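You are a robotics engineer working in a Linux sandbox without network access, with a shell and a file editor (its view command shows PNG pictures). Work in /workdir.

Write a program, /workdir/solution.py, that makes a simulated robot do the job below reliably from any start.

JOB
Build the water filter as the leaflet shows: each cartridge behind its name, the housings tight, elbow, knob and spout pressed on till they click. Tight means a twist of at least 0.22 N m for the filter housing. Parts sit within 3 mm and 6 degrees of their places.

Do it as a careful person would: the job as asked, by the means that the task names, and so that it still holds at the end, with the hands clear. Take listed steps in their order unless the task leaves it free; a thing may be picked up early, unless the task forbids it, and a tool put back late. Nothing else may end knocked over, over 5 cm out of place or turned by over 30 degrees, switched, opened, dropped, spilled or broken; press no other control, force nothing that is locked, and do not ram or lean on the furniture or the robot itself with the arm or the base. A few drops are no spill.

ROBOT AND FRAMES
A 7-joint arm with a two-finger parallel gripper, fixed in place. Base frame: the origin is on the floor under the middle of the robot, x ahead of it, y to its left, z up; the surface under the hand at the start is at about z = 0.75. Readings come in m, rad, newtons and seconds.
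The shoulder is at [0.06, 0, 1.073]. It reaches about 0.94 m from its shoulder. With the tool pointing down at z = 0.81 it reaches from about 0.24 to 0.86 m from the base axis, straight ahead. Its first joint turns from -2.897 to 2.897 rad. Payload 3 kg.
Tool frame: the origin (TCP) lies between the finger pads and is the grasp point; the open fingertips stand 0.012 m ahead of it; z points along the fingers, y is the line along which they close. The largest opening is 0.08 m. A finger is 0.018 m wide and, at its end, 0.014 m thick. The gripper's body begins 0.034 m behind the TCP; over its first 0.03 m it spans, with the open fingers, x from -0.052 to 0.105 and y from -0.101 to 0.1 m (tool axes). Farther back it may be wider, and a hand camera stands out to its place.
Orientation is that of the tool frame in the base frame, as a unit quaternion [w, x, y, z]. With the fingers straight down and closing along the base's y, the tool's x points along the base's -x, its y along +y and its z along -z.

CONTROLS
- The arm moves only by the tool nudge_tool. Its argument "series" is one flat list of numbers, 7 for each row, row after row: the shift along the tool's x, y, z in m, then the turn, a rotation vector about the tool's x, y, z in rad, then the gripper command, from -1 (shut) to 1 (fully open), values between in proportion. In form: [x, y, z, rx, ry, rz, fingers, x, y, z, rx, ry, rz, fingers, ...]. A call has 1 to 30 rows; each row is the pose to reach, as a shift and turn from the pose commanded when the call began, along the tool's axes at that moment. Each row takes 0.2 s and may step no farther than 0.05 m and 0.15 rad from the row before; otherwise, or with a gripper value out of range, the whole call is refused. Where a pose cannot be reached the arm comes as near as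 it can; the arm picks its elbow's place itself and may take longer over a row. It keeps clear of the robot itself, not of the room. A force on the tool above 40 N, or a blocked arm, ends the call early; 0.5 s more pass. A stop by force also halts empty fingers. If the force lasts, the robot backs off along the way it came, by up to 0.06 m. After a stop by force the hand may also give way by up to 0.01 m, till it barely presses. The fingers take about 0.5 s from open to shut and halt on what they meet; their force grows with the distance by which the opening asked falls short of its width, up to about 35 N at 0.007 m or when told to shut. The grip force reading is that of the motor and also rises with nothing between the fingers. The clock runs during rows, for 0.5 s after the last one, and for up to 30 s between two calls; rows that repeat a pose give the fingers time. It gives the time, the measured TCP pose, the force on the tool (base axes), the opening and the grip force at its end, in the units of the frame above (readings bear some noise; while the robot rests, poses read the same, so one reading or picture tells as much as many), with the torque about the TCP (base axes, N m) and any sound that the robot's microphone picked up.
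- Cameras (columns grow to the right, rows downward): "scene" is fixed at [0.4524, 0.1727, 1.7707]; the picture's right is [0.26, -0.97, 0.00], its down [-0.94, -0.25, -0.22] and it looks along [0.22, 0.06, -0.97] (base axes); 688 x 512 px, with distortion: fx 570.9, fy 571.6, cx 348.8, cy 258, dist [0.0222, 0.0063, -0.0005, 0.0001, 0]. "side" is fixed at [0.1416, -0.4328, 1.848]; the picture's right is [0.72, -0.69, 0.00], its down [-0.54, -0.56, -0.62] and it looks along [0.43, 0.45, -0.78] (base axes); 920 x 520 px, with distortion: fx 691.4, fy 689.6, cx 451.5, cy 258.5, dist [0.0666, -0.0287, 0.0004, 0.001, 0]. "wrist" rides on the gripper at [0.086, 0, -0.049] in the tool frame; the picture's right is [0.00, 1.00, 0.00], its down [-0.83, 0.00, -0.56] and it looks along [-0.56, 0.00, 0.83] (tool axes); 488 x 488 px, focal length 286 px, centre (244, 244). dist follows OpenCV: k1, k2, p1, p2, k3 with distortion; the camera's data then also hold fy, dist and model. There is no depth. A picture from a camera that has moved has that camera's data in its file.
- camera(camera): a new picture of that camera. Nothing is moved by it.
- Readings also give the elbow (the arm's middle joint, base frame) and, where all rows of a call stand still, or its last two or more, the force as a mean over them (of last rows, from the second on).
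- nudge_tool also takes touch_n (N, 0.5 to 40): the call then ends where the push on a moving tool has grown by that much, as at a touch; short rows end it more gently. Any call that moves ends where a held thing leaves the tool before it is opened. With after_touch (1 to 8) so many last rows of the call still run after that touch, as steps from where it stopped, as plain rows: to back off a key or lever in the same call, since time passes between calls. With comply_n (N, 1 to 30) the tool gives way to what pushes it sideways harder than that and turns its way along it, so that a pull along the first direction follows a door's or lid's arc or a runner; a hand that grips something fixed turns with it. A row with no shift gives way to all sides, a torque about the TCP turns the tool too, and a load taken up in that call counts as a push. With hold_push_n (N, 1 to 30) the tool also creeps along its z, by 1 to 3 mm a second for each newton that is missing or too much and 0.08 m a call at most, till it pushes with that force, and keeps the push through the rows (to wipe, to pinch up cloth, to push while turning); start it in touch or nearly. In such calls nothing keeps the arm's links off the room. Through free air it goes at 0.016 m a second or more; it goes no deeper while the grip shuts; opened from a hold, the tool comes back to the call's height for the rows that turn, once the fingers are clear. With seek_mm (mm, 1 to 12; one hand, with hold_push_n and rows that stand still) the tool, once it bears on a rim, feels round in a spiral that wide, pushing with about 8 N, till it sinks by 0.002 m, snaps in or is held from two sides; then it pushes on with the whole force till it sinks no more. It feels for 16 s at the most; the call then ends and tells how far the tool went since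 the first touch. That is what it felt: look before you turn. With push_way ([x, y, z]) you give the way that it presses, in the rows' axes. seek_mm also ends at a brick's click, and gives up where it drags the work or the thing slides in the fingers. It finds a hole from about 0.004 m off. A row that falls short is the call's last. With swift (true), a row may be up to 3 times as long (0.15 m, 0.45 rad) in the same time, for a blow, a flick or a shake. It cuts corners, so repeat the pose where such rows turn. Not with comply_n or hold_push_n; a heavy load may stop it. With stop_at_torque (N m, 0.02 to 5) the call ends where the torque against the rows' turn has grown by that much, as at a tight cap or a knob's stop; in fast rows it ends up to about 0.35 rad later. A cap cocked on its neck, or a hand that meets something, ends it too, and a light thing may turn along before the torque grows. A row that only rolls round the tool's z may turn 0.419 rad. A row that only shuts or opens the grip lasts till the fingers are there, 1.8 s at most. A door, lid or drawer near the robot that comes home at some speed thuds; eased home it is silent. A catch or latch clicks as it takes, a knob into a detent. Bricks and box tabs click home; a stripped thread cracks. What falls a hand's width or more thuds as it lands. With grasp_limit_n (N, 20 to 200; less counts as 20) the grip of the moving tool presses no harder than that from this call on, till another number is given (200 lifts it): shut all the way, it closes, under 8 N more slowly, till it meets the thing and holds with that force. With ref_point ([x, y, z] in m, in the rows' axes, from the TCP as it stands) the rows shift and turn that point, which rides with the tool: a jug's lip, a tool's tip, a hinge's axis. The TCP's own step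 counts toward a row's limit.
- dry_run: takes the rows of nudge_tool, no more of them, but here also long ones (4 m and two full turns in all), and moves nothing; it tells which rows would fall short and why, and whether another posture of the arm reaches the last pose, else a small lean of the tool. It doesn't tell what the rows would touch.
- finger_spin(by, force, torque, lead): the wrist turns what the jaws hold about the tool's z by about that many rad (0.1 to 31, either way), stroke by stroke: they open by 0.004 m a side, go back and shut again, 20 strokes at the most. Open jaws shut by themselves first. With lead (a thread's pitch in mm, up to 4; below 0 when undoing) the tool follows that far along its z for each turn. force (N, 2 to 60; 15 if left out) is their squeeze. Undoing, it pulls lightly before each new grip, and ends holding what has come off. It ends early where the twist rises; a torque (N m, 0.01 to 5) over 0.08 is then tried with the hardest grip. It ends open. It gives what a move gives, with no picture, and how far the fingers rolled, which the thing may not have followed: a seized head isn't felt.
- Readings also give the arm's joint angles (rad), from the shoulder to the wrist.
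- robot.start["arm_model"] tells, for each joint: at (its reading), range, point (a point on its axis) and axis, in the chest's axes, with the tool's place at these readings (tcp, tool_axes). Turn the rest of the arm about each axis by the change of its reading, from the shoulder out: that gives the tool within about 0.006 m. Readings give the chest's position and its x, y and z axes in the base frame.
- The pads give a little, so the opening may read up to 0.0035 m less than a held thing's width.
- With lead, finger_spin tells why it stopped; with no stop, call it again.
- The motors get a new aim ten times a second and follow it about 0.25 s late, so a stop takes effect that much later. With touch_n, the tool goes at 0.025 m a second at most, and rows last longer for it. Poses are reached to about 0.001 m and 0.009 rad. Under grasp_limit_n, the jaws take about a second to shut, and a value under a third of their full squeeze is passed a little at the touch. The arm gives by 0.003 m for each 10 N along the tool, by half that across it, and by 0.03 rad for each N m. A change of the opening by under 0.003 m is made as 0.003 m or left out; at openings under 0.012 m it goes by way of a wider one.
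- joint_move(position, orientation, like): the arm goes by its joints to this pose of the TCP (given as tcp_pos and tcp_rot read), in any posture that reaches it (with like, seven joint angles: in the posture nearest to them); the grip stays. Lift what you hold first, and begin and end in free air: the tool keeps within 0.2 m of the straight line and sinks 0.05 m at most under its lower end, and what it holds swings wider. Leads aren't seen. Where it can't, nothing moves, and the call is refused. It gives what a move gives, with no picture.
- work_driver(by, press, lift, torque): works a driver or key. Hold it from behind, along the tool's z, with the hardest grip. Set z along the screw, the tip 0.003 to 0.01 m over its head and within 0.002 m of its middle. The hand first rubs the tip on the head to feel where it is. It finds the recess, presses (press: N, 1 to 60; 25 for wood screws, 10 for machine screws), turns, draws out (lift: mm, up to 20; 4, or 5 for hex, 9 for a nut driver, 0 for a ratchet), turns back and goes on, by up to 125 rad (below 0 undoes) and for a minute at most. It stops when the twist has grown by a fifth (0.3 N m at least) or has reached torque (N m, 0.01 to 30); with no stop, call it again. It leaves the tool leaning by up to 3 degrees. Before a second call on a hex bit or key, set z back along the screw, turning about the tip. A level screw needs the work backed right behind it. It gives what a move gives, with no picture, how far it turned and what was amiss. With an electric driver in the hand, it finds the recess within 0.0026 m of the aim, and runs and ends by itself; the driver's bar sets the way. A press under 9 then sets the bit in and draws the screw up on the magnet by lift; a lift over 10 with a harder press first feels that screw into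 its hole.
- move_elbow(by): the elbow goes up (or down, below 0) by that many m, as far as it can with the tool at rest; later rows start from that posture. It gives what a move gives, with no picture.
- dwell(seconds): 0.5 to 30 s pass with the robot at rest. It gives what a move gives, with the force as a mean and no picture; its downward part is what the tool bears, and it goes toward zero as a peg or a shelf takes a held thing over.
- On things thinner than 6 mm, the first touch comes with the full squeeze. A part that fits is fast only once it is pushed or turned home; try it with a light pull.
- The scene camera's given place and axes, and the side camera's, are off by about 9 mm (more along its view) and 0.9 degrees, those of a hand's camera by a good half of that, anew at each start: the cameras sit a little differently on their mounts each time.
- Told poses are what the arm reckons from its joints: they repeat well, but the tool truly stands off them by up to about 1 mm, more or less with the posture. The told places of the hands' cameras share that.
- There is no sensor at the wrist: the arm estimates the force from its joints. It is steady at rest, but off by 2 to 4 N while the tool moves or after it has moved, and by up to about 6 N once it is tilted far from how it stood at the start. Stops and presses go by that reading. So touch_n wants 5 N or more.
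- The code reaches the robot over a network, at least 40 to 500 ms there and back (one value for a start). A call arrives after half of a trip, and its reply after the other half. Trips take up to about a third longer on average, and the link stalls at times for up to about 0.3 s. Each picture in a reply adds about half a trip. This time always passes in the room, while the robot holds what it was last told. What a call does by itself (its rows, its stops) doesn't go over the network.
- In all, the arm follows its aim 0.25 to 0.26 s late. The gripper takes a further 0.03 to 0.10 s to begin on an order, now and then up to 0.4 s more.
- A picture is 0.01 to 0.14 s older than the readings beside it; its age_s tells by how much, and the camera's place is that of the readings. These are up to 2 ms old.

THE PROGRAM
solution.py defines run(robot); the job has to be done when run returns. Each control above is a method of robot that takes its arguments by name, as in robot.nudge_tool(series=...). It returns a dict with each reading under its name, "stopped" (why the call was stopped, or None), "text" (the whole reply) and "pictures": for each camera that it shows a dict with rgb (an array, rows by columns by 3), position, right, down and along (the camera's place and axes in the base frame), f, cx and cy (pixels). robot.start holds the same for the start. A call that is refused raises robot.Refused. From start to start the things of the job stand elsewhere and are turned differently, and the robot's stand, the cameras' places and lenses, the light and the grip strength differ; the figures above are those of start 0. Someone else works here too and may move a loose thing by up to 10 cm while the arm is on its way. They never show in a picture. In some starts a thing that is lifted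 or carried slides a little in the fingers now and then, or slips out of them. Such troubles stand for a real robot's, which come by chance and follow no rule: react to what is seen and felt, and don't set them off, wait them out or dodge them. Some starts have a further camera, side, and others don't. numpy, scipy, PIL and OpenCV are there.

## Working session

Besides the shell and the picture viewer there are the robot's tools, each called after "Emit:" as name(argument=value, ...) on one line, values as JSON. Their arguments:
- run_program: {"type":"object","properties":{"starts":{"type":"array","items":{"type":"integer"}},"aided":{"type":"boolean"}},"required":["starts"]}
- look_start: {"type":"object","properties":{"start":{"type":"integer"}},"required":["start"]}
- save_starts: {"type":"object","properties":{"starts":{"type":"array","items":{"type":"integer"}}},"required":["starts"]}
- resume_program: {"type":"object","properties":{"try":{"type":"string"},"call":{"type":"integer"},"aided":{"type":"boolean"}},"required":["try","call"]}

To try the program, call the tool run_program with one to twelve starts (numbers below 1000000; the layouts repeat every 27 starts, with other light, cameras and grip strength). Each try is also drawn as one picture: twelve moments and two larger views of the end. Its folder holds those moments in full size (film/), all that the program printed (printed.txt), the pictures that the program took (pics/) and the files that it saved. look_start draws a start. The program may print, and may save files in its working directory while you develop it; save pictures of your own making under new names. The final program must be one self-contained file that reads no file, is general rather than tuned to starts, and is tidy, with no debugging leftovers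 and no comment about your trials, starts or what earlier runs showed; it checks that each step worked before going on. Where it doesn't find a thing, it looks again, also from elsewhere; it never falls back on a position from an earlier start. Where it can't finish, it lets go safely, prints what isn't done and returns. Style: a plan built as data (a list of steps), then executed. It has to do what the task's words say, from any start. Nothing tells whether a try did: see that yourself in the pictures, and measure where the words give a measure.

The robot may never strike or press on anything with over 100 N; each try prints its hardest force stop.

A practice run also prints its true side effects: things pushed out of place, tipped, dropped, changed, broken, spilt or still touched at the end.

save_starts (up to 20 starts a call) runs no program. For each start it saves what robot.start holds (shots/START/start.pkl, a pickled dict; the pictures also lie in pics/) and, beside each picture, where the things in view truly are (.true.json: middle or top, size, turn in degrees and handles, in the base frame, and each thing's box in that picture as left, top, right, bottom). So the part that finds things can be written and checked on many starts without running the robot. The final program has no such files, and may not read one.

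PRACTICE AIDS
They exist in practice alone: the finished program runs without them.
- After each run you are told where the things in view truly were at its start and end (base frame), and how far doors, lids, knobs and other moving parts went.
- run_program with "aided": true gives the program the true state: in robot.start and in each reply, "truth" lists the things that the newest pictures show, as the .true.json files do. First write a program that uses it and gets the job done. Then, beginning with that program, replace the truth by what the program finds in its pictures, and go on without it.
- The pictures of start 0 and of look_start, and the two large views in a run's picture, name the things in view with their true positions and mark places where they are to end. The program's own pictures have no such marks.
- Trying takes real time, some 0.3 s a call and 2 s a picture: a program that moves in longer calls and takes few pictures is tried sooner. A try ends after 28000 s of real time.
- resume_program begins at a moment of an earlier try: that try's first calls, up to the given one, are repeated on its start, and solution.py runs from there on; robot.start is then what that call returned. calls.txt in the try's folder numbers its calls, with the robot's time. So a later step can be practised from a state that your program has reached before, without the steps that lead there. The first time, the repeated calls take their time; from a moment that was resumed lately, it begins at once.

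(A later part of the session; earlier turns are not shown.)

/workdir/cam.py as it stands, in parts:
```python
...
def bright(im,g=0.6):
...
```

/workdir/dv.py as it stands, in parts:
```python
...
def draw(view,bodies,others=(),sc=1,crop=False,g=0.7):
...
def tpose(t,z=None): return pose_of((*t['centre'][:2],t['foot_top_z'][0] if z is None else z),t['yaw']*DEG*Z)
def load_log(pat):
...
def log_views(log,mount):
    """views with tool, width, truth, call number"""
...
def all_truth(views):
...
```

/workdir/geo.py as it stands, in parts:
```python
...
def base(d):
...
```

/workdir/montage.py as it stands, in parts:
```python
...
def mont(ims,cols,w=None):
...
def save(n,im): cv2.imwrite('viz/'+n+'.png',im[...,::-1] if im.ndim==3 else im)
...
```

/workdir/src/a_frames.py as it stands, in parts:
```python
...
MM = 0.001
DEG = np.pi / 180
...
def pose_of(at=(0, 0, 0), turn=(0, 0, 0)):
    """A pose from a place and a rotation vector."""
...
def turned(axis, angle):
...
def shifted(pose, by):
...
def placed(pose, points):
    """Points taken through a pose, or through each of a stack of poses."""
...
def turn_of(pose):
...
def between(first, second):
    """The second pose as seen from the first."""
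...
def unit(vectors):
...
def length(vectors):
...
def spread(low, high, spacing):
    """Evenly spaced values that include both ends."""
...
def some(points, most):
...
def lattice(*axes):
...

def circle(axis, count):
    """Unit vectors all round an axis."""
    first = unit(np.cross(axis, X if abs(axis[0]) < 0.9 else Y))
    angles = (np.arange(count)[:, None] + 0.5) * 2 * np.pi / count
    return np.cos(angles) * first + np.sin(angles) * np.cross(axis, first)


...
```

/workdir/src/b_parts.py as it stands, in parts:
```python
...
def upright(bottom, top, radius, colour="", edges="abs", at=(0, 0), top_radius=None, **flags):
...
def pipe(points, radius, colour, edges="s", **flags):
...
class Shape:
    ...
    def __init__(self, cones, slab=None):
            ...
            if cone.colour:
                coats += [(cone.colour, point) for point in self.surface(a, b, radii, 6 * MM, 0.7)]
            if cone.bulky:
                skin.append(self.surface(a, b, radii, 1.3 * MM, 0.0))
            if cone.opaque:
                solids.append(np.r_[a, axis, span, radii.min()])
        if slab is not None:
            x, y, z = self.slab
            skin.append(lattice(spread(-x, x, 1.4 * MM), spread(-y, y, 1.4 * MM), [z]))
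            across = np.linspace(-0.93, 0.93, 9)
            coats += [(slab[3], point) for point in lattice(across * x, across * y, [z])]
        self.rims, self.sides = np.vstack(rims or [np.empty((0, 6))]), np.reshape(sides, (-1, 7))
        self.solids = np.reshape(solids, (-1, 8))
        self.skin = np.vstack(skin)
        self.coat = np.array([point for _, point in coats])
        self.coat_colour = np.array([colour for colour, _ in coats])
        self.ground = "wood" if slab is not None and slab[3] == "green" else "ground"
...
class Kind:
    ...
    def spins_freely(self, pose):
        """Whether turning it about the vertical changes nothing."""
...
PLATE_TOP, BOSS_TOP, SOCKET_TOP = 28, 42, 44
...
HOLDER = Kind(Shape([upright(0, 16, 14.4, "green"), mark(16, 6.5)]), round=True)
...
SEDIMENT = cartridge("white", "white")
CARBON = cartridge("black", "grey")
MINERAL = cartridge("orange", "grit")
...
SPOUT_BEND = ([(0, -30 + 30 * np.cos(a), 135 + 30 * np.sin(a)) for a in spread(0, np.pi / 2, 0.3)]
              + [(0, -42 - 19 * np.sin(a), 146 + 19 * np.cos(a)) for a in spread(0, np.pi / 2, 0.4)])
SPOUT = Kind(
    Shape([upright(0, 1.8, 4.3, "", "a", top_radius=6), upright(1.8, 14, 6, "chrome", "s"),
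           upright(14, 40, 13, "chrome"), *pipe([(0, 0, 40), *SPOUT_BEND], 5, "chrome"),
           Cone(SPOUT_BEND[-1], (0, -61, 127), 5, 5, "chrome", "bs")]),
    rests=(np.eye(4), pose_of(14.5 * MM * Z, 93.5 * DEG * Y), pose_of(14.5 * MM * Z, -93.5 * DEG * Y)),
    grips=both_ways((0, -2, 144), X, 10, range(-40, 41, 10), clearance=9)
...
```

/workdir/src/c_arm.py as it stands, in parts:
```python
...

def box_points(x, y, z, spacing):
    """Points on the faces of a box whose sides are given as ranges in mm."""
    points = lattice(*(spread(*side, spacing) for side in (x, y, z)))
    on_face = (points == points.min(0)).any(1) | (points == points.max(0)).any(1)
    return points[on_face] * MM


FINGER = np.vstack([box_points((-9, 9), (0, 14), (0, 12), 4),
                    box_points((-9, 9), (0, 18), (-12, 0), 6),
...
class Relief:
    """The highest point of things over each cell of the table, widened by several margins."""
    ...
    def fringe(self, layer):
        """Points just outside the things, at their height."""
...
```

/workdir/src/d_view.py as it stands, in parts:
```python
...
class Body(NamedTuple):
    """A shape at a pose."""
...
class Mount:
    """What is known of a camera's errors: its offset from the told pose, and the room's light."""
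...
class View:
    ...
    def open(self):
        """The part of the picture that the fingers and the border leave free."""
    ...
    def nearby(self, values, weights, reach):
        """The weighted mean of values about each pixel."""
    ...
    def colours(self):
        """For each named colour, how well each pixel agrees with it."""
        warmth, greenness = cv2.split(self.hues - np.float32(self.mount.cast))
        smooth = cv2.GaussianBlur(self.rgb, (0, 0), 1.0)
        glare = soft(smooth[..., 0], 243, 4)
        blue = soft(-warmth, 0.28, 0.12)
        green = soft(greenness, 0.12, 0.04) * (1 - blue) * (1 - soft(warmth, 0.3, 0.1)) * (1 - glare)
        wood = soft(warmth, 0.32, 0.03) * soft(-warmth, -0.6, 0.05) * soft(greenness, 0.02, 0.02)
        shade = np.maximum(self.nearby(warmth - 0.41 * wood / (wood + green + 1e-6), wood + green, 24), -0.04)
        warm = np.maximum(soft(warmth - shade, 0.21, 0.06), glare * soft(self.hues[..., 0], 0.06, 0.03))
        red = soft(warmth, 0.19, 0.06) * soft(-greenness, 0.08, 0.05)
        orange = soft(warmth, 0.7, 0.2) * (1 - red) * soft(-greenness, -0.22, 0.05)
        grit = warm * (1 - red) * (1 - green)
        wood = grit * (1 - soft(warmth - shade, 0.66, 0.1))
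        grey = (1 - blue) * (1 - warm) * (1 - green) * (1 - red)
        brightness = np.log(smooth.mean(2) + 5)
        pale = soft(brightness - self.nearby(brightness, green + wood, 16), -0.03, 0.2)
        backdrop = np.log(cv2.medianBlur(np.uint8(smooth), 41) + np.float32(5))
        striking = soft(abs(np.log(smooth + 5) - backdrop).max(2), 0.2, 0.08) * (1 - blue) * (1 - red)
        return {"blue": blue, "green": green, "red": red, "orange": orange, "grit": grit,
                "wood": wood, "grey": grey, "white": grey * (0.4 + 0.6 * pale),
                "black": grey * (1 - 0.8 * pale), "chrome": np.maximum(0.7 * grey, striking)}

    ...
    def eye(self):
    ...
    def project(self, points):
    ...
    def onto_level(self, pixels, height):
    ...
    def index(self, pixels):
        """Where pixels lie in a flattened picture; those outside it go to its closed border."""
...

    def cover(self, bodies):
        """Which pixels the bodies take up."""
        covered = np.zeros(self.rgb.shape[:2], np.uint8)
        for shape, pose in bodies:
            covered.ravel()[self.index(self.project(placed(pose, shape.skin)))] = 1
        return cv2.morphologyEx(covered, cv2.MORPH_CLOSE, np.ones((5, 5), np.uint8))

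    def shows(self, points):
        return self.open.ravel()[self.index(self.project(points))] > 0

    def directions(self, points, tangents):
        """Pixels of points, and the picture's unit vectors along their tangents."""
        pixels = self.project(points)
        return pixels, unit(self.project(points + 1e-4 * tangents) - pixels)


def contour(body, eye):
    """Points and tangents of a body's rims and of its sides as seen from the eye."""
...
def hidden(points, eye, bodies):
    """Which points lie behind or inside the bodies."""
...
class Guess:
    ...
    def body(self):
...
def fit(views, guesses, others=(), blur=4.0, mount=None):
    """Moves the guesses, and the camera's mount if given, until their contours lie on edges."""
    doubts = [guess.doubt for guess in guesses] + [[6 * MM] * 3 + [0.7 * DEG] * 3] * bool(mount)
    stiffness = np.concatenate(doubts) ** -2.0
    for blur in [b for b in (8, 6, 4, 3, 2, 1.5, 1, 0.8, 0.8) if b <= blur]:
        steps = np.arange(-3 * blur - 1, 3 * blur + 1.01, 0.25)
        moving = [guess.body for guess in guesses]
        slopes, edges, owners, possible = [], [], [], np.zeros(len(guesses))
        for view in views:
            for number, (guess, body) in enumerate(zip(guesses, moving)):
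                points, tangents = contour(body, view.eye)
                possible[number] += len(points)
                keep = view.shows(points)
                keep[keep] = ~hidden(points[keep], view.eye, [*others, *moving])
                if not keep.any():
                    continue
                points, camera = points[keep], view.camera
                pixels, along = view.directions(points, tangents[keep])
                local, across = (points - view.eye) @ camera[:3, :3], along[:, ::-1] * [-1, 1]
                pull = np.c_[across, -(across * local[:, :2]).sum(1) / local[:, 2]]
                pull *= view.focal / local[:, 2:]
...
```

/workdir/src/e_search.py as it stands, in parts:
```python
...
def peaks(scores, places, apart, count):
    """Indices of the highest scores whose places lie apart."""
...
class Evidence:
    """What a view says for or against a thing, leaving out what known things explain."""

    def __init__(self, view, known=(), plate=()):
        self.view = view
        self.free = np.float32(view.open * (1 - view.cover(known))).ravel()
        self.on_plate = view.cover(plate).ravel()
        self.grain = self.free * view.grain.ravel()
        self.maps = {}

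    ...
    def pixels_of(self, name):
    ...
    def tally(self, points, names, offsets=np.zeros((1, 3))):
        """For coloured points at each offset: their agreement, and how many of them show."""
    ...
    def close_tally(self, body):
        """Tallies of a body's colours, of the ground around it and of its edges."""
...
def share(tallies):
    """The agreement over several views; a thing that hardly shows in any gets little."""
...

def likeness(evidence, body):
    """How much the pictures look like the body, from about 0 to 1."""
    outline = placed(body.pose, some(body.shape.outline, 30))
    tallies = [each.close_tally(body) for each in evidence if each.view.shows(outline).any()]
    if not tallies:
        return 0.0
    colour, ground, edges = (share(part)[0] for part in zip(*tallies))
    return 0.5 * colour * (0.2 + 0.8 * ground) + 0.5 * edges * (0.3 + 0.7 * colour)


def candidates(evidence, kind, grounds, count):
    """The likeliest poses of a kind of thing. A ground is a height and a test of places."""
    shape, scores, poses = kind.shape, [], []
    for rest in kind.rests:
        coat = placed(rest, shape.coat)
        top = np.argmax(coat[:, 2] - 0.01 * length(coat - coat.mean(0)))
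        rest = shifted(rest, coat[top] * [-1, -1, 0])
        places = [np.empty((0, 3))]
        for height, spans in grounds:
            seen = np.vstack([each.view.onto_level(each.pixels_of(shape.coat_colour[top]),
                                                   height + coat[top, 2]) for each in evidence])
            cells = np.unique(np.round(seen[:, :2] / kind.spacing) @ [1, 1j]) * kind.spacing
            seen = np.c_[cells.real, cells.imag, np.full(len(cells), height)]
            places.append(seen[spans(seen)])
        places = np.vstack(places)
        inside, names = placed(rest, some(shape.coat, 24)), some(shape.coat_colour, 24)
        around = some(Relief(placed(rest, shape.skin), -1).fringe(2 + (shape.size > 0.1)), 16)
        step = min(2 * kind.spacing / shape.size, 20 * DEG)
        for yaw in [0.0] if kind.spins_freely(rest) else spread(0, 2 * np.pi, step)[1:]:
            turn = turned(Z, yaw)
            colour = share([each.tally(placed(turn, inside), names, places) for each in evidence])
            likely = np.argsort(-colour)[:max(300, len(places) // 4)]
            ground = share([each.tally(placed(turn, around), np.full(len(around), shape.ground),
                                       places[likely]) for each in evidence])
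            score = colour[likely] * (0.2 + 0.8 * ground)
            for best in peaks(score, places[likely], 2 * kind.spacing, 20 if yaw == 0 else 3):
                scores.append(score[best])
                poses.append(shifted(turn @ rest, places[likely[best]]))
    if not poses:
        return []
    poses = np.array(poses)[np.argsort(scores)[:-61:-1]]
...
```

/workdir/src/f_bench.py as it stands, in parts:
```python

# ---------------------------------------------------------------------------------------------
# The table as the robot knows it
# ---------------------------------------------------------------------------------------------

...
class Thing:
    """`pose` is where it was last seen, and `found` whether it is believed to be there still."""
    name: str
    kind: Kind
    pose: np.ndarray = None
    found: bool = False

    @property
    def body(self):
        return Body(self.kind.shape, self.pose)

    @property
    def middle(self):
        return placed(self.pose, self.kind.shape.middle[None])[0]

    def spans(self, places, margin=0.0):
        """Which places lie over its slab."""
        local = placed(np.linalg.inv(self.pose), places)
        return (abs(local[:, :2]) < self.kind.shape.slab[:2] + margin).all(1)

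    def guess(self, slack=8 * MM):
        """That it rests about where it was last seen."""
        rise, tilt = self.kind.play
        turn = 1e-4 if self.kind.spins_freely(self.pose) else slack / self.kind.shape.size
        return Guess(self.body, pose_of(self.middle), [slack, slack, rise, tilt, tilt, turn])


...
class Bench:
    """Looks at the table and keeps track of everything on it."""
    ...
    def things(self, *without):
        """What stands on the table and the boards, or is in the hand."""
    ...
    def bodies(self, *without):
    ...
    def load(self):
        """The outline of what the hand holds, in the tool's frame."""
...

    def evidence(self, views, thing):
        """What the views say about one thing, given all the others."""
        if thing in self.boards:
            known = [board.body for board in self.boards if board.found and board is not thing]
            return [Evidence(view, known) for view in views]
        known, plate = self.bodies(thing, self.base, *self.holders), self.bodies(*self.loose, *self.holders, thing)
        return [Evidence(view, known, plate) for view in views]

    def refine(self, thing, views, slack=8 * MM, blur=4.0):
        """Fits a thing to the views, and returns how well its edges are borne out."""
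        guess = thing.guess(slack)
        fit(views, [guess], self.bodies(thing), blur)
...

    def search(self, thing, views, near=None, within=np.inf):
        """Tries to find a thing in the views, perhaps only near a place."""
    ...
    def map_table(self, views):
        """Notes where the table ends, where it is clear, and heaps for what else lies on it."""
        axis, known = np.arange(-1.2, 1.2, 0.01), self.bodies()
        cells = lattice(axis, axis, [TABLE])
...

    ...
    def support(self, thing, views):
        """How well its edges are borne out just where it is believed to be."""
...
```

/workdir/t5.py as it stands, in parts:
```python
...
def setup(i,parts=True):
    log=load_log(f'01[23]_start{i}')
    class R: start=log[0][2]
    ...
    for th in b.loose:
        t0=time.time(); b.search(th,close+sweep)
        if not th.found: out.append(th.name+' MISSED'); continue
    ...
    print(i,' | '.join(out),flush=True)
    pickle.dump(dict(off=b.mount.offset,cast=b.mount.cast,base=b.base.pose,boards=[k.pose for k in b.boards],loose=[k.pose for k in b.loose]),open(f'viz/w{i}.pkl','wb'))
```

```bash
cd /workdir; pkill -f t5.py; python - <<'E'
p='src/e_search.py'; s=open(p).read()
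a=s.index('def likeness(')
s=s[:a]+'''def likeness(evidence, body):
    """How much the pictures look like the body, from about 0 to 1."""
    tallies = [each.close_tally(body) for each in evidence if each.view.takes_in(body)]
    if not tallies:
        return 0.0
    colour, ground, edges = (share(part)[0] for part in zip(*tallies))
    return 0.5 * colour * (0.2 + 0.8 * ground) + 0.5 * edges * (0.3 + 0.7 * colour)


def glance(evidence, inside, names, around, ground, places):
    """A quick score at each place: the colours of some points, and ground at others."""
    colour = share([each.tally(inside, names, places) for each in evidence])
    return colour * (0.1 + share([each.tally(around, np.full(len(around), ground), places)
                                  for each in evidence]))


def stances(evidence, kind, rest, grounds):
    """Promising poses of a thing in one of its rests. A ground is a height and a test of places."""
    shape, coat = kind.shape, placed(rest, kind.shape.coat)
    top = np.argmax(coat[:, 2] - 0.01 * length(coat - coat.mean(0)) - (shape.coat_colour == "chrome"))
    rest, anchor = shifted(rest, coat[top] * [-1, -1, 0]), coat[top] * Z
    places = [np.empty((0, 3))]
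    for height, spans in grounds:
        seen = np.vstack([each.view.onto_level(each.pixels_of(shape.coat_colour[top]), height + anchor[2])
                          for each in evidence])
        cells = np.unique(np.round(seen[:, :2] / kind.spacing) @ [1, 1j]) * kind.spacing
        seen = np.c_[cells.real, cells.imag, np.full(len(cells), height)]
        places.append(seen[spans(seen)])
    places = np.vstack(places)
    around = some(Relief(placed(rest, shape.skin), -1).fringe(2 + (shape.size > 0.1)), 24)
    inside, names = placed(rest, some(shape.coat, 24)), some(shape.coat_colour, 24)
    yaws = [0.0]
    if not kind.spins_freely(rest):
        yaws = spread(0, 2 * np.pi, min(2 * kind.spacing / shape.size, 20 * DEG))[1:]
        halo = anchor + np.percentile(length(around[:, :2]), 25) * circle(Z, 12)
        scores = glance(evidence, anchor + 0.5 * kind.spacing * circle(Z, 3),
                        shape.coat_colour[[top] * 3], halo, shape.ground, places)
        places = places[np.argsort(-scores)[:800]]
    scores, poses = [], []
    for yaw in yaws:
        turn = turned(Z, yaw)
        score = glance(evidence, placed(turn, inside), names, placed(turn, around), shape.ground, places)
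        for best in peaks(score, places, 1.9 * kind.spacing, 3 + 20 // len(yaws)):
            scores.append(score[best])
            poses.append(shifted(turn @ rest, places[best]))
    return distinct(kind, np.array(scores), poses, 0.12, 20)


def distinct(kind, scores, poses, apart, count):
    """The best poses that differ from each other by some share of the thing's size."""
    shape = kind.shape
    marks = [placed(pose, shape.middle + shape.size * np.array([Z, -Z, Y * (not kind.round)])).ravel()
             for pose in poses]
    return [poses[k] for k in peaks(scores, np.array(marks), apart * shape.size, count)]


def candidates(evidence, kind, grounds, count):
    """The likeliest poses of a kind of thing."""
    poses = [pose for rest in kind.rests for pose in stances(evidence, kind, rest, grounds)]
    scores = np.array([likeness(evidence, Body(kind.shape, pose)) for pose in poses])
    return distinct(kind, scores, poses, 0.3, count)
'''
open(p,'w').write(s)
p='src/d_view.py'; s=open(p).read()
s=s.replace('''    def directions(self''','''    def takes_in(self, body):
        """Whether some of the body shows from near enough to be of use."""
        points = placed(body.pose, some(body.shape.skin, 30))
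        return (self.shows(points) & (length(points - self.eye) < 0.56)).any()

    def directions(self''')
s=s.replace('''                points, tangents = contour(body, view.eye)
                possible[number] += len(points)
''','''                if not view.takes_in(body):
                    continue
                points, tangents = contour(body, view.eye)
                possible[number] += len(points)
''').replace("possible = [], [], [], np.zeros(len(guesses))","possible = [], [], [], np.ones(len(guesses))")
open(p,'w').write(s)
p='src/b_parts.py'; s=open(p).read()
s=s.replace('''upright(14, 40, 13, "chrome"), *pipe([(0, 0, 40), *SPOUT_BEND], 5, "chrome"),''','''upright(14, 40, 13, "grey"), upright(40, 135, 5, "chrome", "s"),
           *pipe(SPOUT_BEND[:6], 5, "chrome"), *pipe(SPOUT_BEND[5:9], 5, "grey"), *pipe(SPOUT_BEND[8:], 5, "chrome"),''')
open(p,'w').write(s)
E
sed -i 's/b.search(th,close+sweep)/b.search(th,close+sweep,**({"near":np.mean([k.middle for k in b.boards],0),"within":9} if os.environ.get("ALL") else {}))/' t5.py
export OMP_NUM_THREADS=1; time (timeout 500 python t5.py 14 0 2 > o1.txt & timeout 500 python t5.py 7 10 13 > o2.txt; wait); cat o1.txt o2.txt
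```

```text
14 mine 0.77 (0.42@850) 1.5 1s | carb 0.66 (0.31@13) 1.8 2s | sedi 0.72 (0.26@294) 1.4 3s | knob 0.80 (0.00@0) 1.1 1s | elbo 0.53 (0.33@12) 0.4 4s | spou 0.54 (0.31@333) 5.8 7s
0 mine 0.78 (0.40@229) 1.5 1s | carb 0.68 (0.66@196) 194.8 2s | sediment MISSED | knob 0.81 (0.00@0) 2.1 1s | elbo 0.59 (0.40@20) 2.1 5s | spou 0.44 (0.27@381) 1.0 7s
2 mine 0.75 (0.41@239) 2.2 1s | carb 0.64 (0.61@183) 181.3 2s | sediment MISSED | knob 0.80 (0.47@5) 1.7 1s | elbo 0.61 (0.38@18) 2.1 5s | spou 0.42 (0.25@364) 0.3 7s
7 hous 0.77 (0.77@188) 2.5 3s | hous 0.76 (0.00@0) 2.1 2s | mine 0.70 (0.42@106) 1.8 1s | carb 0.58 (0.29@369) 1.5 2s | sedi 0.75 (0.41@7) 2.2 3s | knob 0.64 (0.00@0) 0.8 1s | elbo 0.57 (0.28@8) 1.4 5s | spou 0.49 (0.34@16) 2.2 7s
10 hous 0.78 (0.78@98) 2.0 2s | hous 0.78 (0.72@196) 2.1 2s | hous 0.72 (0.20@199) 2.2 2s | mine 0.78 (0.43@208) 2.1 1s | carb 0.67 (0.66@196) 196.4 2s | sediment MISSED | knob 0.75 (0.00@0) 1.1 1s | elbo 0.64 (0.41@6) 1.5 6s | spou 0.52 (0.33@271) 2.2 9s
13 hous 0.74 (0.69@98) 2.0 2s | mine 0.75 (0.41@249) 2.8 1s | carb 0.68 (0.62@217) 216.2 2s | sediment MISSED | knob 0.77 (0.00@0) 1.2 1s | elbo 0.64 (0.33@6) 1.6 5s | spou 0.58 (0.50@4) 1.2 7s
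real	1m43.393s
user	3m21.495s
sys	0m1.441s
```

```bash
cd /workdir; cat > t7.py <<'E'
from t5 import *
for i in (0,2,7,10,13,14):
    w=pickle.load(open(f'viz/w{i}.pkl','rb')); m=Mount(); m.offset,m.cast=w['off'],w['cast']
    V=log_views(load_log(f'01[23]_start{i}'),m); T=all_truth(V); o=[]
    for nm in ('carbon','sediment'):
        t=[t for t in T if nm in t['name']][0]; B=Body(CARBON.shape,tpose(t)); top=[];side=[]
        for v in V:
            if not v.takes_in(B): continue
            c=v.colours; br=np.log(cv2.GaussianBlur(v.rgb,(0,0),1.).mean(2)+5); rel=(br-v.nearby(br,c['green']+c['wood'],16)).ravel()
            P=placed(B.pose,B.shape.coat); ok=~hidden(P+.002*unit(v.eye-P),v.eye,[B])&v.shows(P); r=rel[v.index(v.project(P))]
            a,b=ok&(B.shape.coat[:,2]>.0899),ok&(B.shape.coat_colour=='grey')
            if a.any(): top.append(np.median(r[a]))
            if b.any(): side.append(np.median(r[b]))
        o.append(f'{nm[:4]} top {np.percentile(top,[0,50,100]).round(2)} side {np.percentile(side,[0,50,100]).round(2)}')
    print(i,*o)
E
python t7.py
```

```text
0 carb top [-0.65 -0.6  -0.38] side [0.09 0.2  0.25] sedi top [0.44 0.47 0.54] side [0.42 0.68 0.74]
2 carb top [-0.55 -0.41  0.07] side [-0.7  -0.12  0.04] sedi top [0.47 0.54 0.55] side [0.41 0.59 0.71]
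7 carb top [-0.7  -0.54 -0.35] side [-0.47  0.07  0.3 ] sedi top [0.49 0.54 0.63] side [0.52 0.64 0.78]
10 carb top [-0.49 -0.34 -0.2 ] side [-0.53  0.23  0.31] sedi top [0.41 0.46 0.52] side [0.68 0.86 0.87]
13 carb top [-0.61 -0.46 -0.27] side [-0.54 -0.03  0.09] sedi top [0.43 0.5  0.57] side [0.33 0.62 0.64]
14 carb top [-0.66 -0.57 -0.48] side [-0.52 -0.41 -0.3 ] sedi top [0.61 0.76 0.93] side [0.22 0.4  0.54]
```

```bash
cd /workdir; sed -i 's/green + wood, 16), -0.03, 0.2)/green + wood, 16), 0.27, 0.15)/; s/"black": grey \* (1 - 0.8 \* pale)/"black": grey * (1 - 0.9 * pale)/' src/d_view.py; sed -i 's/CARBON = cartridge("black", "grey")/CARBON = cartridge("black", "black")/' src/b_parts.py
export OMP_NUM_THREADS=1; time (timeout 500 python t5.py 14 0 2 4 5 > o1.txt & timeout 500 python t5.py 7 10 13 20 25 > o2.txt; wait); cat o1.txt o2.txt | sed 's/ [0-9]*s |/ |/g'
cat > t8.py <<'E'
from t5 import *
ims=[]
for i in (14,7,13,25,0):
    w=pickle.load(open(f'viz/w{i}.pkl','rb')); m=Mount(); m.offset,m.cast=w['off'],w['cast']
    V=log_views(load_log(f'01[23]_start{i}'),m); B=Body(SPOUT.shape,w['loose'][-1])
    V=sorted([v for v in V if v.takes_in(B)],key=lambda v:length(v.eye-B.pose[:3,3])+(1-v.shows(placed(B.pose,B.shape.outline)).mean()))[:3]
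    ims+=[np.uint8(draw(v,[B],crop=330)) for v in V]
    t=[t for t in all_truth(V) if 'spout' in t['name']][0]; print(placed(B.pose,B.shape.middle[None])[0],t['centre'],t['foot_top_z'],t['tilt'],B.pose[2,:3],B.pose[2,3])
save('m',mont(ims,5))
E
python t8.py
```

```text
14 mine 0.77 (0.42@850) 1.5 | carb 0.66 (0.31@13) 1.8 | sedi 0.66 (0.23@288) 1.4 | knob 0.80 (0.00@0) 1.1 | elbo 0.47 (0.31@12) 0.4 | spou 0.54 (0.31@333) 5.8 7s
0 mine 0.78 (0.40@229) 1.5 | carb 0.47 (0.25@280) 1.5 | sedi 0.73 (0.23@362) 1.4 | knob 0.81 (0.00@0) 2.1 | elbo 0.54 (0.36@20) 2.1 | spou 0.44 (0.27@381) 1.0 7s
2 mine 0.75 (0.41@239) 2.2 | carb 0.60 (0.27@37) 2.3 | sedi 0.67 (0.24@352) 3.0 | knob 0.80 (0.47@5) 1.7 | elbo 0.56 (0.34@14) 2.1 | spou 0.42 (0.25@364) 0.3 7s
4 mine 0.78 (0.43@258) 1.4 | ring 0.77 (0.77@98) 2.0 | ring 0.73 (0.00@0) 2.1 | carb 0.58 (0.28@14) 2.0 | sedi 0.66 (0.26@429) 0.7 | knob 0.79 (0.00@0) 3.1 | elbo 0.53 (0.40@15) 2.2 | spout MISSED
5 hous 0.70 (0.00@0) 2.4 | mine 0.78 (0.39@256) 1.5 | ring 0.73 (0.72@98) 2.3 | ring 0.72 (0.72@196) 2.5 | carb 0.63 (0.26@253) 1.0 | sedi 0.66 (0.34@146) 1.9 | knob 0.80 (0.49@4) 2.9 | elbo 0.59 (0.36@5) 1.8 | spou 0.54 (0.45@53) 2.9 6s
7 hous 0.77 (0.77@188) 2.5 | hous 0.76 (0.00@0) 2.1 | mine 0.70 (0.42@106) 1.8 | carb 0.46 (0.29@395) 1.5 | sedi 0.71 (0.29@16) 2.1 | knob 0.64 (0.00@0) 0.8 | elbo 0.52 (0.26@459) 1.5 | spou 0.49 (0.34@16) 2.2 6s
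10 hous 0.78 (0.78@98) 2.0 | hous 0.78 (0.72@196) 2.1 | hous 0.72 (0.20@199) 2.2 | mine 0.78 (0.43@208) 2.1 | carb 0.50 (0.24@12) 1.8 | sedi 0.74 (0.24@434) 2.5 | knob 0.75 (0.00@0) 1.1 | elbo 0.60 (0.35@9) 1.4 | spou 0.52 (0.33@286) 2.2 7s
13 hous 0.74 (0.69@98) 2.0 | mine 0.75 (0.41@249) 2.8 | carb 0.55 (0.24@40) 2.6 | sedi 0.70 (0.25@291) 3.2 | knob 0.77 (0.00@0) 1.2 | elbo 0.58 (0.33@5) 1.6 | spou 0.58 (0.50@4) 1.2 7s
20 mine 0.78 (0.39@217) 1.6 | ring 0.79 (0.78@98) 2.3 | ring 0.78 (0.76@98) 2.6 | ring 0.76 (0.17@98) 2.6 | carb 0.64 (0.29@33) 2.0 | sedi 0.72 (0.25@448) 1.7 | knob 0.82 (0.49@4) 2.9 | elbo 0.52 (0.38@18) 1.8 | spou 0.44 (0.31@254) 2.1 7s
25 mine 0.77 (0.45@876) 2.1 | carb 0.59 (0.33@12) 2.4 | sedi 0.65 (0.23@368) 2.1 | knob 0.83 (0.48@5) 2.7 | elbo 0.61 (0.32@2) 1.4 | spou 0.51 (0.43@5) 1.7 7s
[ 0.448 -0.631  0.758] [0.446, -0.628, 0.763] [0.75, 0.776] 90 [-0.998  0.045 -0.038] 0.762872620033766
[ 0.802 -0.302  0.77 ] [0.801, -0.301, 0.768] [0.75, 0.787] 94 [-0.999 -0.008 -0.049] 0.7735656495925303
[ 0.799 -0.227  0.768] [0.8, -0.228, 0.768] [0.748, 0.788] 94 [-0.998  0.038 -0.056] 0.7737763390901411
[ 0.804 -0.291  0.767] [0.804, -0.292, 0.768] [0.75, 0.787] 94 [-0.999  0.02  -0.051] 0.7715205709458156
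[ 0.742 -0.154  0.843] [0.742, -0.153, 0.844] [0.757, 0.932] 3 [-0.003  0.048  0.999] 0.7597498028505718
real	2m43.178s
user	5m19.235s
sys	0m1.405s
```

View /workdir/viz/m.png

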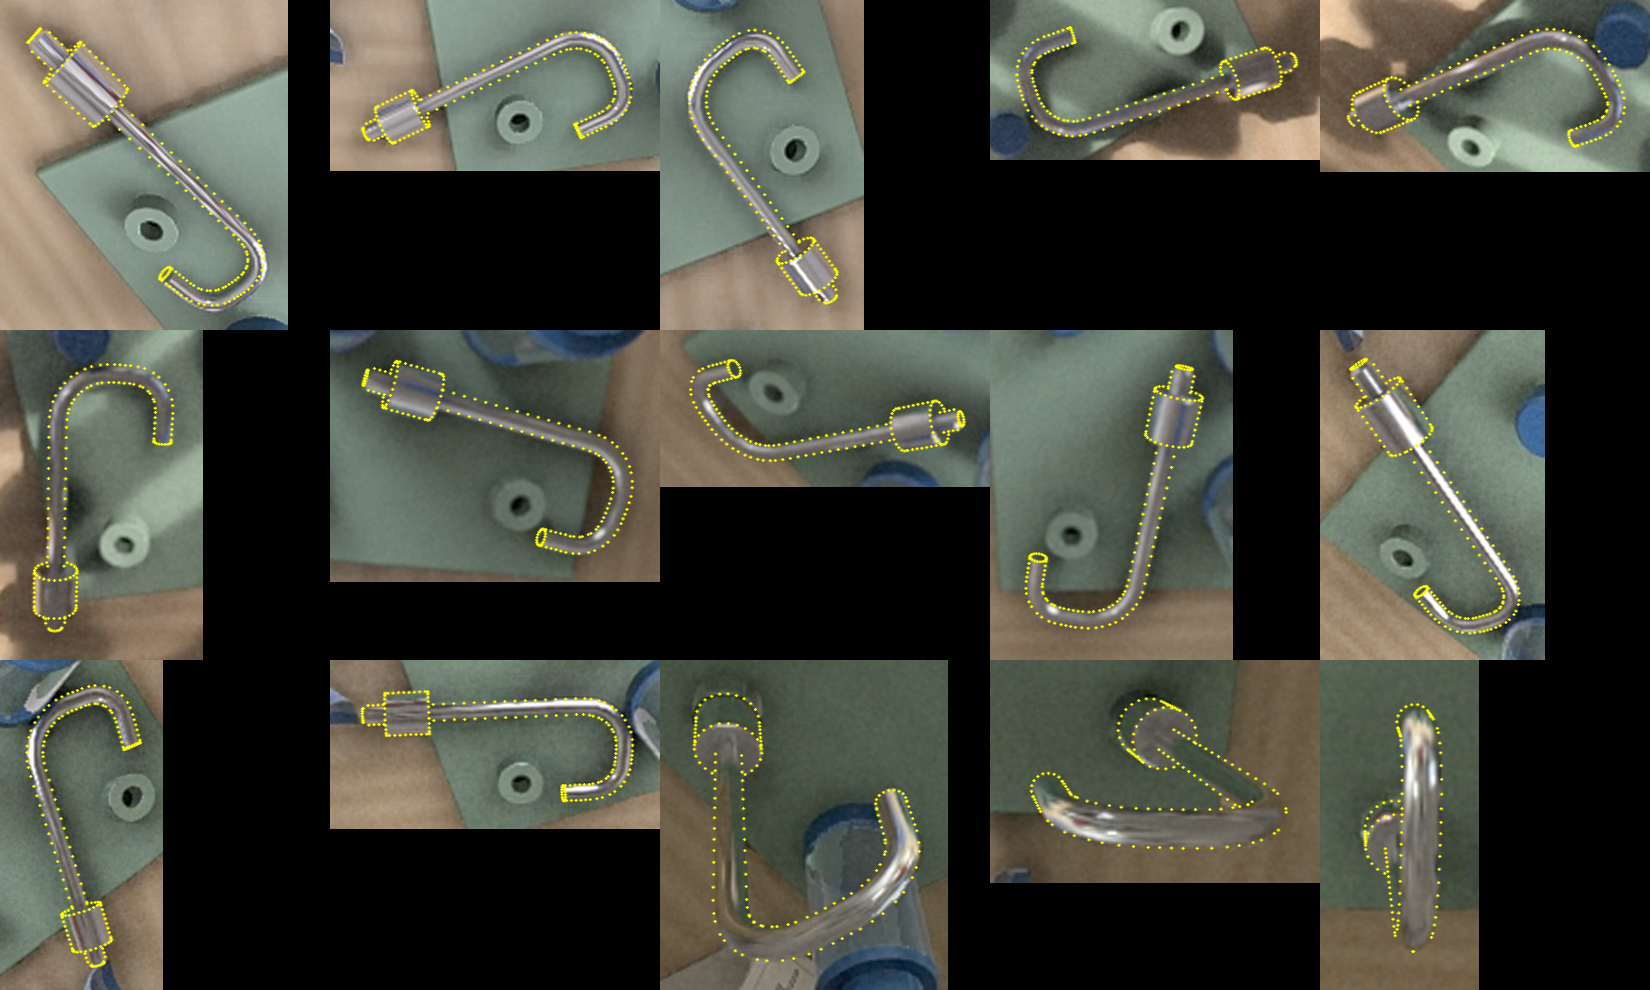

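```bash
cd /workdir; python - <<'E'
p='src/b_parts.py'; s=open(p).read()
s=s.replace('''    rests=(np.eye(4), pose_of(14.5 * MM * Z, 93.5 * DEG * Y), pose_of(14.5 * MM * Z, -93.5 * DEG * Y)),''','''    rests=(pose_of(2 * MM * Z, 2.8 * DEG * X),
           *(pose_of(height * MM * Z, side * slope * DEG * Y)
             for height, slope in ((15.4, 93.6), (13, 90)) for side in (1, -1))),''')
open(p,'w').write(s)
E
cat > t8.py <<'E'
from t5 import *
def world(i):
    log=load_log(f'01[23]_start{i}'); w=pickle.load(open(f'viz/w{i}.pkl','rb'))
    class R: start=log[0][2]
    b=Bench(R,[Thing(n,names[n],p,p is not None) for n,p in zip('housing housing housing mineral ring ring ring carbon sediment knob elbow spout'.split(),w['loose'])])
    b.mount.offset,b.mount.cast=w['off'],w['cast']; b.base.pose,b.base.found=w['base'],True
    for k,p in zip(b.boards,w['boards']): k.pose,k.found=p,True
    V=log_views(log,b.mount); return b,V,all_truth(V)
def errs(b,T):
    E=np.array([min([th.middle-t['centre'] for t in T if th.name in t['name']],key=length) for th in b.loose[:10]])*1000
    return f'{E.mean(0).round(1)} sd {E.std(0).round(1)}'
if __name__=='__main__':
  for i in (14,0,2,4,5,7,10,13,20,25):
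    b,V,T=world(i); e0=errs(b,T); o=b.mount.offset; t0=time.time()
    th=[b.base]+b.loose[:10]; G=[t.guess() for t in th]
    fit(V[-8:],G,blur=2,mount=b.mount)
    for t,g in zip(th,G): t.pose=g.pose
    d=between(o,b.mount.offset); print(i,e0,'->',errs(b,T),(d[:3,3]*1000).round(1),(turn_of(d)/DEG).round(2),'%.0fs'%(time.time()-t0))
  b,V,T=world(4); th=b.loose[-1]; b.search(th,V[5:9]+V[:5]); print([(round(a,2),round(s,2),p[:3,3]) for a,s,p in th.tried])
E
python t8.py
```

```text
14 [ 0.3 -1.   0.1] sd [0.5 0.4 0.6] -> [ 0.2 -0.7 -0. ] sd [0.4 0.2 0.8] [-1.  -0.1  0.1] [ 0.01  0.21 -0.07] 1s
0 [-0.9 -0.5 -0.3] sd [0.3 0.4 0.8] -> [-0.9 -0.5  0.1] sd [0.3 0.4 0.7] [-0.4 -0.2 -0. ] [-0.04  0.06  0.11] 1s
2 [-1.5 -0.5  0.2] sd [0.6 0.6 0.7] -> [-1.5 -1.   0.4] sd [0.2 0.3 0.7] [-0.2  0.2 -0. ] [ 0.04 -0.08  0.41] 1s
4 [-0.7  0.8 -1.1] sd [0.5 0.6 0.8] -> [-0.6  0.6 -0. ] sd [0.3 0.4 0.9] [-1.1  0.5 -0.8] [-0.04  0.2  -0.16] 1s
5 [-1.4  0.9 -0.6] sd [0.3 0.4 0.8] -> [-1.   0.6 -0.6] sd [0.3 0.3 0.8] [1.2 0.  0.1] [ 0.02 -0.26  0.15] 1s
7 [-0.   0.5  1.4] sd [0.2 0.3 0.7] -> [-0.3  0.6  0.6] sd [0.3 0.3 0.6] [-0.4 -0.5  0.6] [ 0.02  0.08 -0.05] 1s
10 [0.7 0.  1.6] sd [0.3 0.3 0.7] -> [0.5 0.2 0.7] sd [0.3 0.2 0.7] [ 0.2 -0.8  0.7] [-0.01 -0.06  0.17] 1s
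13 [-0.8 -0.2  1.4] sd [0.4 0.5 1. ] -> [-0.8 -0.5  0.7] sd [0.4 0.3 0.8] [ 0.7 -1.7  0.2] [-0.22 -0.2   0.24] 1s
20 [ 0.8 -0.2 -1.7] sd [0.3 0.3 0.7] -> [ 0.9 -0.3 -1.3] sd [0.3 0.4 0.7] [ 0.1  0.3 -0.4] [ 0.   -0.03  0.03] 1s
25 [-1.1  0.7 -0.8] sd [0.6 0.5 0.7] -> [-1.   0.6 -0.4] sd [0.4 0.3 0.7] [ 0.6  0.2 -0.2] [ 0.01 -0.22  0.31] 1s
[(np.float64(0.38), 0.56, array([ 0.768, -0.197,  0.759])), (np.float64(0.29), 0.38, array([0.69 , 0.174, 0.753])), (np.float64(0.26), 0.48, array([0.607, 0.23 , 0.754])), (np.float64(0.29), 0.38, array([0.687, 0.172, 0.755])), (np.float64(0.28), 0.44, array([0.629, 0.203, 0.775]))]
```

```bash
cd /workdir; python - <<'E'
p='src/d_view.py'; s=open(p).read()
a=s.index('    def cover('); b=s.index('    def shows(')
s=s[:a]+'''    def cover(self, points):
        """Which pixels are taken up by surfaces, given as dense points."""
        covered = np.zeros(self.rgb.shape[:2], np.uint8)
        covered.ravel()[self.index(self.project(points))] = 1
        return cv2.morphologyEx(covered, cv2.MORPH_CLOSE, np.ones((5, 5), np.uint8))

'''+s[b:]
s=s.replace('''    pose: np.ndarray


class Mount''','''    pose: np.ndarray


def skins(bodies):
    return np.vstack([np.empty((0, 3))] + [placed(pose, shape.skin) for shape, pose in bodies])


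class Mount''')
open(p,'w').write(s)
p='src/e_search.py'; s=open(p).read()
s=s.replace("def __init__(self, view, known=(), plate=()):","def __init__(self, view, known, plate=np.empty((0, 3))):")
open(p,'w').write(s)
p='src/f_bench.py'; s=open(p).read()
a=s.index('    def evidence('); b=s.index('    def refine(')
s=s[:a]+'''    def evidence(self, views, thing):
        """What the views say about one thing, given all the others."""
        if thing in self.boards:
            known = skins(board.body for board in self.boards if board.found and board is not thing)
            return [Evidence(view, known) for view in views]
        known = skins(self.bodies(thing, self.base, *self.holders))
        base = skins([self.base.body] if self.base in self.things(thing) else [])
        raised = base[:, 2] > base[:, 2].min(initial=9) + 5 * MM
        return [Evidence(view, np.vstack([known, base[raised]]), base[~raised]) for view in views]

'''+s[b:]
s=s.replace("axis, known = np.arange(-1.2, 1.2, 0.01), self.bodies()","axis, known = np.arange(-1.2, 1.2, 0.01), skins(self.bodies())")
open(p,'w').write(s)
E
cat > t9.py <<'E'
from t8 import *
import dv
for i in map(int,sys.argv[1:]):
    b,V,T=world(i); sweep=V[:-8]; close=V[-8:-4] if i in (4,7) else V[-4:]
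    if not b.loose[-1].found: b.search(b.loose[-1],close+sweep)
    o=[]
    for th in [b.base]+[b.loose[k] for k in (0,3,4,7,8,9,10,11)]:
        single=[]
        for v in V:
            P=placed(th.pose,th.kind.shape.outline); vis=(v.shows(P)&~hidden(P,v.eye,b.bodies(th))).mean()
            if vis>.7 and length(v.eye-th.middle)<.45: single.append(likeness(b.evidence([v],th),th.body))
        ghost=Thing('x',th.kind); 
        if th is not b.base: b.search(ghost,close+sweep)
        o.append(f"{th.name[:4]} {min(single+[1]):.2f}/{np.median(single):.2f} f{max([r[0] for r in getattr(ghost,'tried',[])]+[0]):.2f}")
    print(i,' '.join(o),flush=True)
E
export OMP_NUM_THREADS=1; time (timeout 500 python t9.py 14 0 2 4 5 > o1.txt & timeout 500 python t9.py 7 10 13 20 25 > o2.txt; wait); cat o1.txt o2.txt
```

```text
14 base 0.64/0.79 f0.00 hous 0.70/0.77 f0.20 mine 0.72/0.80 f0.42 ring 0.53/0.77 f0.19 carb 0.60/0.68 f0.21 sedi 0.57/0.71 f0.26 knob 0.73/0.80 f0.25 elbo 0.41/0.48 f0.29 spou 0.52/0.53 f0.33
0 base 0.66/0.75 f0.00 hous 0.76/0.79 f0.23 mine 0.71/0.79 f0.45 ring 0.61/0.77 f0.17 carb 0.43/0.47 f0.21 sedi 0.73/0.75 f0.31 knob 0.77/0.83 f0.29 elbo 0.51/0.52 f0.23 spou 0.35/0.46 f0.49
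2 base 0.73/0.79 f0.00 hous 0.70/0.77 f0.24 mine 0.67/0.78 f0.46 ring 0.35/0.75 f0.19 carb 0.54/0.60 f0.12 sedi 0.60/0.67 f0.33 knob 0.77/0.79 f0.26 elbo 0.51/0.56 f0.27 spou 0.42/0.43 f0.38
4 base 0.76/0.77 f0.00 hous 0.72/0.75 f0.25 mine 0.75/0.79 f0.45 ring 0.57/0.75 f0.17 carb 0.51/0.54 f0.18 sedi 0.63/0.66 f0.25 knob 0.74/0.77 f0.22 elbo 0.49/0.54 f0.31 spou 1.00/nan f0.40
5 base 0.69/0.77 f0.00 hous 0.56/0.76 f0.14 mine 0.76/0.79 f0.43 ring 0.60/0.76 f0.20 carb 0.57/0.63 f0.21 sedi 0.63/0.69 f0.34 knob 0.75/0.81 f0.26 elbo 0.54/0.58 f0.36 spou 0.49/0.54 f0.54
7 base 0.63/0.70 f0.00 hous 0.68/0.78 f0.19 mine 0.62/0.73 f0.43 ring 0.72/0.73 f0.19 carb 0.41/0.46 f0.24 sedi 0.63/0.74 f0.29 knob 0.63/0.64 f0.26 elbo 0.44/0.55 f0.24 spou 0.46/0.49 f0.40
10 base 0.74/0.78 f0.00 hous 0.73/0.79 f0.23 mine 0.70/0.80 f0.45 ring 0.77/0.79 f0.20 carb 0.41/0.53 f0.18 sedi 0.71/0.74 f0.42 knob 0.70/0.73 f0.27 elbo 0.57/0.60 f0.34 spou 0.49/0.52 f0.51
13 base 0.64/0.75 f0.00 hous 0.65/0.73 f0.25 mine 0.68/0.77 f0.46 ring 0.71/0.75 f0.17 carb 0.50/0.57 f0.24 sedi 0.63/0.72 f0.32 knob 0.73/0.77 f0.28 elbo 0.53/0.58 f0.37 spou 0.53/0.58 f0.46
20 base 0.63/0.74 f0.00 hous 0.63/0.78 f0.24 mine 0.73/0.79 f0.44 ring 0.72/0.80 f0.19 carb 0.61/0.64 f0.19 sedi 0.65/0.72 f0.27 knob 0.78/0.83 f0.26 elbo 0.49/0.52 f0.29 spou 0.33/0.47 f0.49
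25 base 0.74/0.77 f0.00 hous 0.70/0.74 f0.16 mine 0.71/0.78 f0.44 ring 0.62/0.79 f0.16 carb 0.51/0.56 f0.25 sedi 0.64/0.66 f0.32 knob 0.81/0.83 f0.26 elbo 0.57/0.60 f0.27 spou 0.44/0.52 f0.49
numpy/_core/fromnumeric.py:3860: RuntimeWarning: Mean of empty slice.
  return _methods._mean(a, axis=axis, dtype=dtype,
numpy/_core/_methods.py:144: RuntimeWarning: invalid value encountered in scalar divide
  ret = ret.dtype.type(ret / rcount)

real	2m15.344s
user	4m20.726s
sys	0m1.206s
```

```bash
cd /workdir; python - <<'E'
p='src/b_parts.py'; s=open(p).read()
s=s.replace("skin.append(lattice(spread(-x, x, 1.4 * MM), spread(-y, y, 1.4 * MM), [z]))","""faces = box_points((-slab[0], slab[0]), (-slab[1], slab[1]), (0, slab[2]), 1.5)
            skin.append(faces[faces[:, 2] > 0])""")
open(p,'w').write(s)
p='src/c_arm.py'; s=open(p).read()
a=s.index('def box_points'); b=s.index('FINGER = ')
bp=s[a:b]; s=s[:a]+s[b:]
s=s.replace("# ---------------------------------------------------------------------------------------------\n\nFINGER","# ---------------------------------------------------------------------------------------------\n\nFINGER")
open(p,'w').write(s)
p='src/a_frames.py'; s=open(p).read()
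s=s.replace('def circle(',bp+'def circle(')
open(p,'w').write(s)
p='src/f_bench.py'; s=open(p).read()
a=s.index('        base = skins([self.base.body]'); b=s.index('    def refine(')
s=s[:a]+'''        if self.base not in self.things(thing):
            return [Evidence(view, known) for view in views]
        base, flat = skins([self.base.body]), self.base.kind.shape.skin[:, 2] == PLATE_TOP * MM
        return [Evidence(view, np.vstack([known, base[~flat]]), base[flat]) for view in views]

'''+s[b:]
open(p,'w').write(s)
E
cat > t9.py <<'E'
from t8 import *
for i in map(int,sys.argv[1:]):
    b,V,T=world(i); sweep=V[:-8]; close=V[-8:-4] if i in (4,7) else V[-4:]
    b.search(b.loose[-1],close+sweep); o=['true %.2f'%b.loose[-1].score]
    for th in b.loose[-2:]:
        ghost=Thing('x',th.kind); b.search(ghost,close+sweep); r=max(ghost.tried,key=lambda r:r[0])
        o.append(f"{th.name[:4]} f{r[0]:.2f} {r[1]:.2f} {r[2][:3,3]} {r[2][2,2]:.1f}")
    print(i,b.base.middle[:2],' '.join(o),flush=True)
E
export OMP_NUM_THREADS=1; time (timeout 500 python t9.py 14 0 2 4 5 > o1.txt & timeout 500 python t9.py 7 10 13 20 25 > o2.txt; wait); cat o1.txt o2.txt
```

```text
14 [ 0.609 -0.298] true 0.55 elbo f0.28 0.19 [ 0.613 -0.357  0.779] 1.0 spou f0.34 0.54 [ 0.535 -0.302  0.76 ] -0.1
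0 [0.642 0.2  ] true 0.44 elbo f0.27 0.71 [0.679 0.132 0.76 ] 0.0 spou f0.33 0.49 [0.63  0.258 0.769] -0.2
2 [0.658 0.138] true 0.42 elbo f0.26 1.00 [0.759 0.145 0.76 ] 0.0 spou f0.33 0.38 [0.69  0.226 0.761] -0.1
4 [0.615 0.14 ] true 0.38 elbo f0.27 0.24 [0.686 0.065 0.752] 1.0 spou f0.33 0.37 [0.687 0.172 0.755] 0.0
5 [0.468 0.528] true 0.54 elbo f0.26 0.69 [0.599 0.513 0.76 ] 0.0 spou f0.29 0.24 [0.539 0.554 0.787] -0.1
7 [0.778 0.045] true 0.50 elbo f0.29 0.50 [0.84  0.109 0.784] -1.0 spou f0.40 0.64 [ 0.88  -0.345  0.773] -0.0
10 [ 0.614 -0.014] true 0.52 elbo f0.32 0.25 [ 0.57  -0.066  0.747] 1.0 spou f0.36 0.26 [ 0.48  -0.027  0.794] -0.1
13 [0.726 0.098] true 0.58 elbo f0.28 0.00 [0.862 0.098 0.759] 0.0 spou f0.35 0.31 [ 0.856 -0.144  0.778] -0.1
20 [0.689 0.096] true 0.44 elbo f0.30 0.32 [0.784 0.101 0.816] -1.0 spou f0.34 0.37 [0.672 0.055 0.793] -0.2
25 [0.69  0.004] true 0.51 elbo f0.28 0.20 [ 0.641 -0.039  0.792] -0.0 spou f0.32 0.51 [ 0.628 -0.048  0.763] -0.1
real	2m15.792s
user	4m26.416s
sys	0m1.031s
```

```bash
cd /workdir; cat > t9.py <<'E'
from t8 import *
for i in (14,0,2,4,5,7,10,13,20,25):
    b,V,T=world(i); close=V[-8:-4] if i in (4,7) else V[-4:]
    H=np.mean([t.middle for t in b.loose[:3]],0); k=min(b.boards,key=lambda k:length(k.middle-H)); b.refine(k,close+V[:5])
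    x=k.pose[:3,0]*np.sign(k.pose[:3,0]@k.middle); y=-k.pose[:3,1]*np.sign(k.pose[:3,1]@(H-k.middle)); o=[]
    for a,c in ((-.1,.058),(.115,.058)):
        h=Thing('h',HOLDER,pose_of(np.r_[(k.middle+a*x+c*y)[:2],.758])); s=b.refine(h,close,blur=6); g=h.guess(); fit(close,[g],b.bodies(),1)
        o.append(f"{((h.middle-k.middle)@np.c_[x,y]*1000).round(1)} z{h.pose[2,3]:.4f} s{s:.2f} seen{g.seen:.2f}")
    print(i,*o,'base sup',round(b.support(b.base,V),2))
E
python t9.py
```

```text
14 [-99.7  57.6] z0.7578 s0.78 seen0.85 [115.3  58.1] z0.7584 s0.72 seen0.85 base sup 0.7
0 [-101.7   68.8] z0.7568 s0.40 seen0.85 [115.8  57.5] z0.7586 s0.74 seen0.48 base sup 0.68
2 [-101.1   58.1] z0.7582 s0.75 seen0.83 [115.1  58.4] z0.7584 s0.51 seen0.50 base sup 0.62
4 [-94.1  66.5] z0.7583 s0.42 seen0.75 [113.5  63.8] z0.7579 s0.32 seen0.84 base sup 0.62
5 [-99.8  58.9] z0.7579 s0.49 seen0.45 [115.3  58.9] z0.7573 s0.64 seen0.85 base sup 0.54
7 [-99.8  58.2] z0.7595 s0.58 seen0.45 [114.8  58.2] z0.7592 s0.61 seen0.85 base sup 0.59
10 [-101.    57.9] z0.7590 s0.76 seen0.83 [115.   58.2] z0.7587 s0.66 seen0.50 base sup 0.68
13 [-100.6   58.5] z0.7588 s0.56 seen0.45 [114.3  59. ] z0.7592 s0.63 seen0.85 base sup 0.53
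20 [-94.3  65.4] z0.7580 s0.40 seen0.85 [115.2  57.4] z0.7574 s0.50 seen0.49 base sup 0.69
25 [-100.    58.2] z0.7576 s0.71 seen0.44 [115.3  58.1] z0.7569 s0.74 seen0.85 base sup 0.62
```

```bash
cd /workdir; cat > t9.py <<'E'
from t8 import *
ims=[]
for i in (14,10):
    b,V,T=world(i); th=b.loose[5]
    W=sorted([v for v in V if v.shows(placed(th.pose,th.kind.shape.outline)).all()],key=lambda v:length(v.eye-th.middle))[:3]
    for v in W:
        c=v.project(th.middle[None])[0].astype(int); c=np.clip(c,45,440); ims.append(cv2.resize(np.uint8(bright(v.rgb,.6))[c[1]-45:c[1]+45,c[0]-45:c[0]+45],(300,300),interpolation=cv2.INTER_CUBIC))
save('m',mont(ims,3))
E
python t9.py
```

```text
(no output)
```

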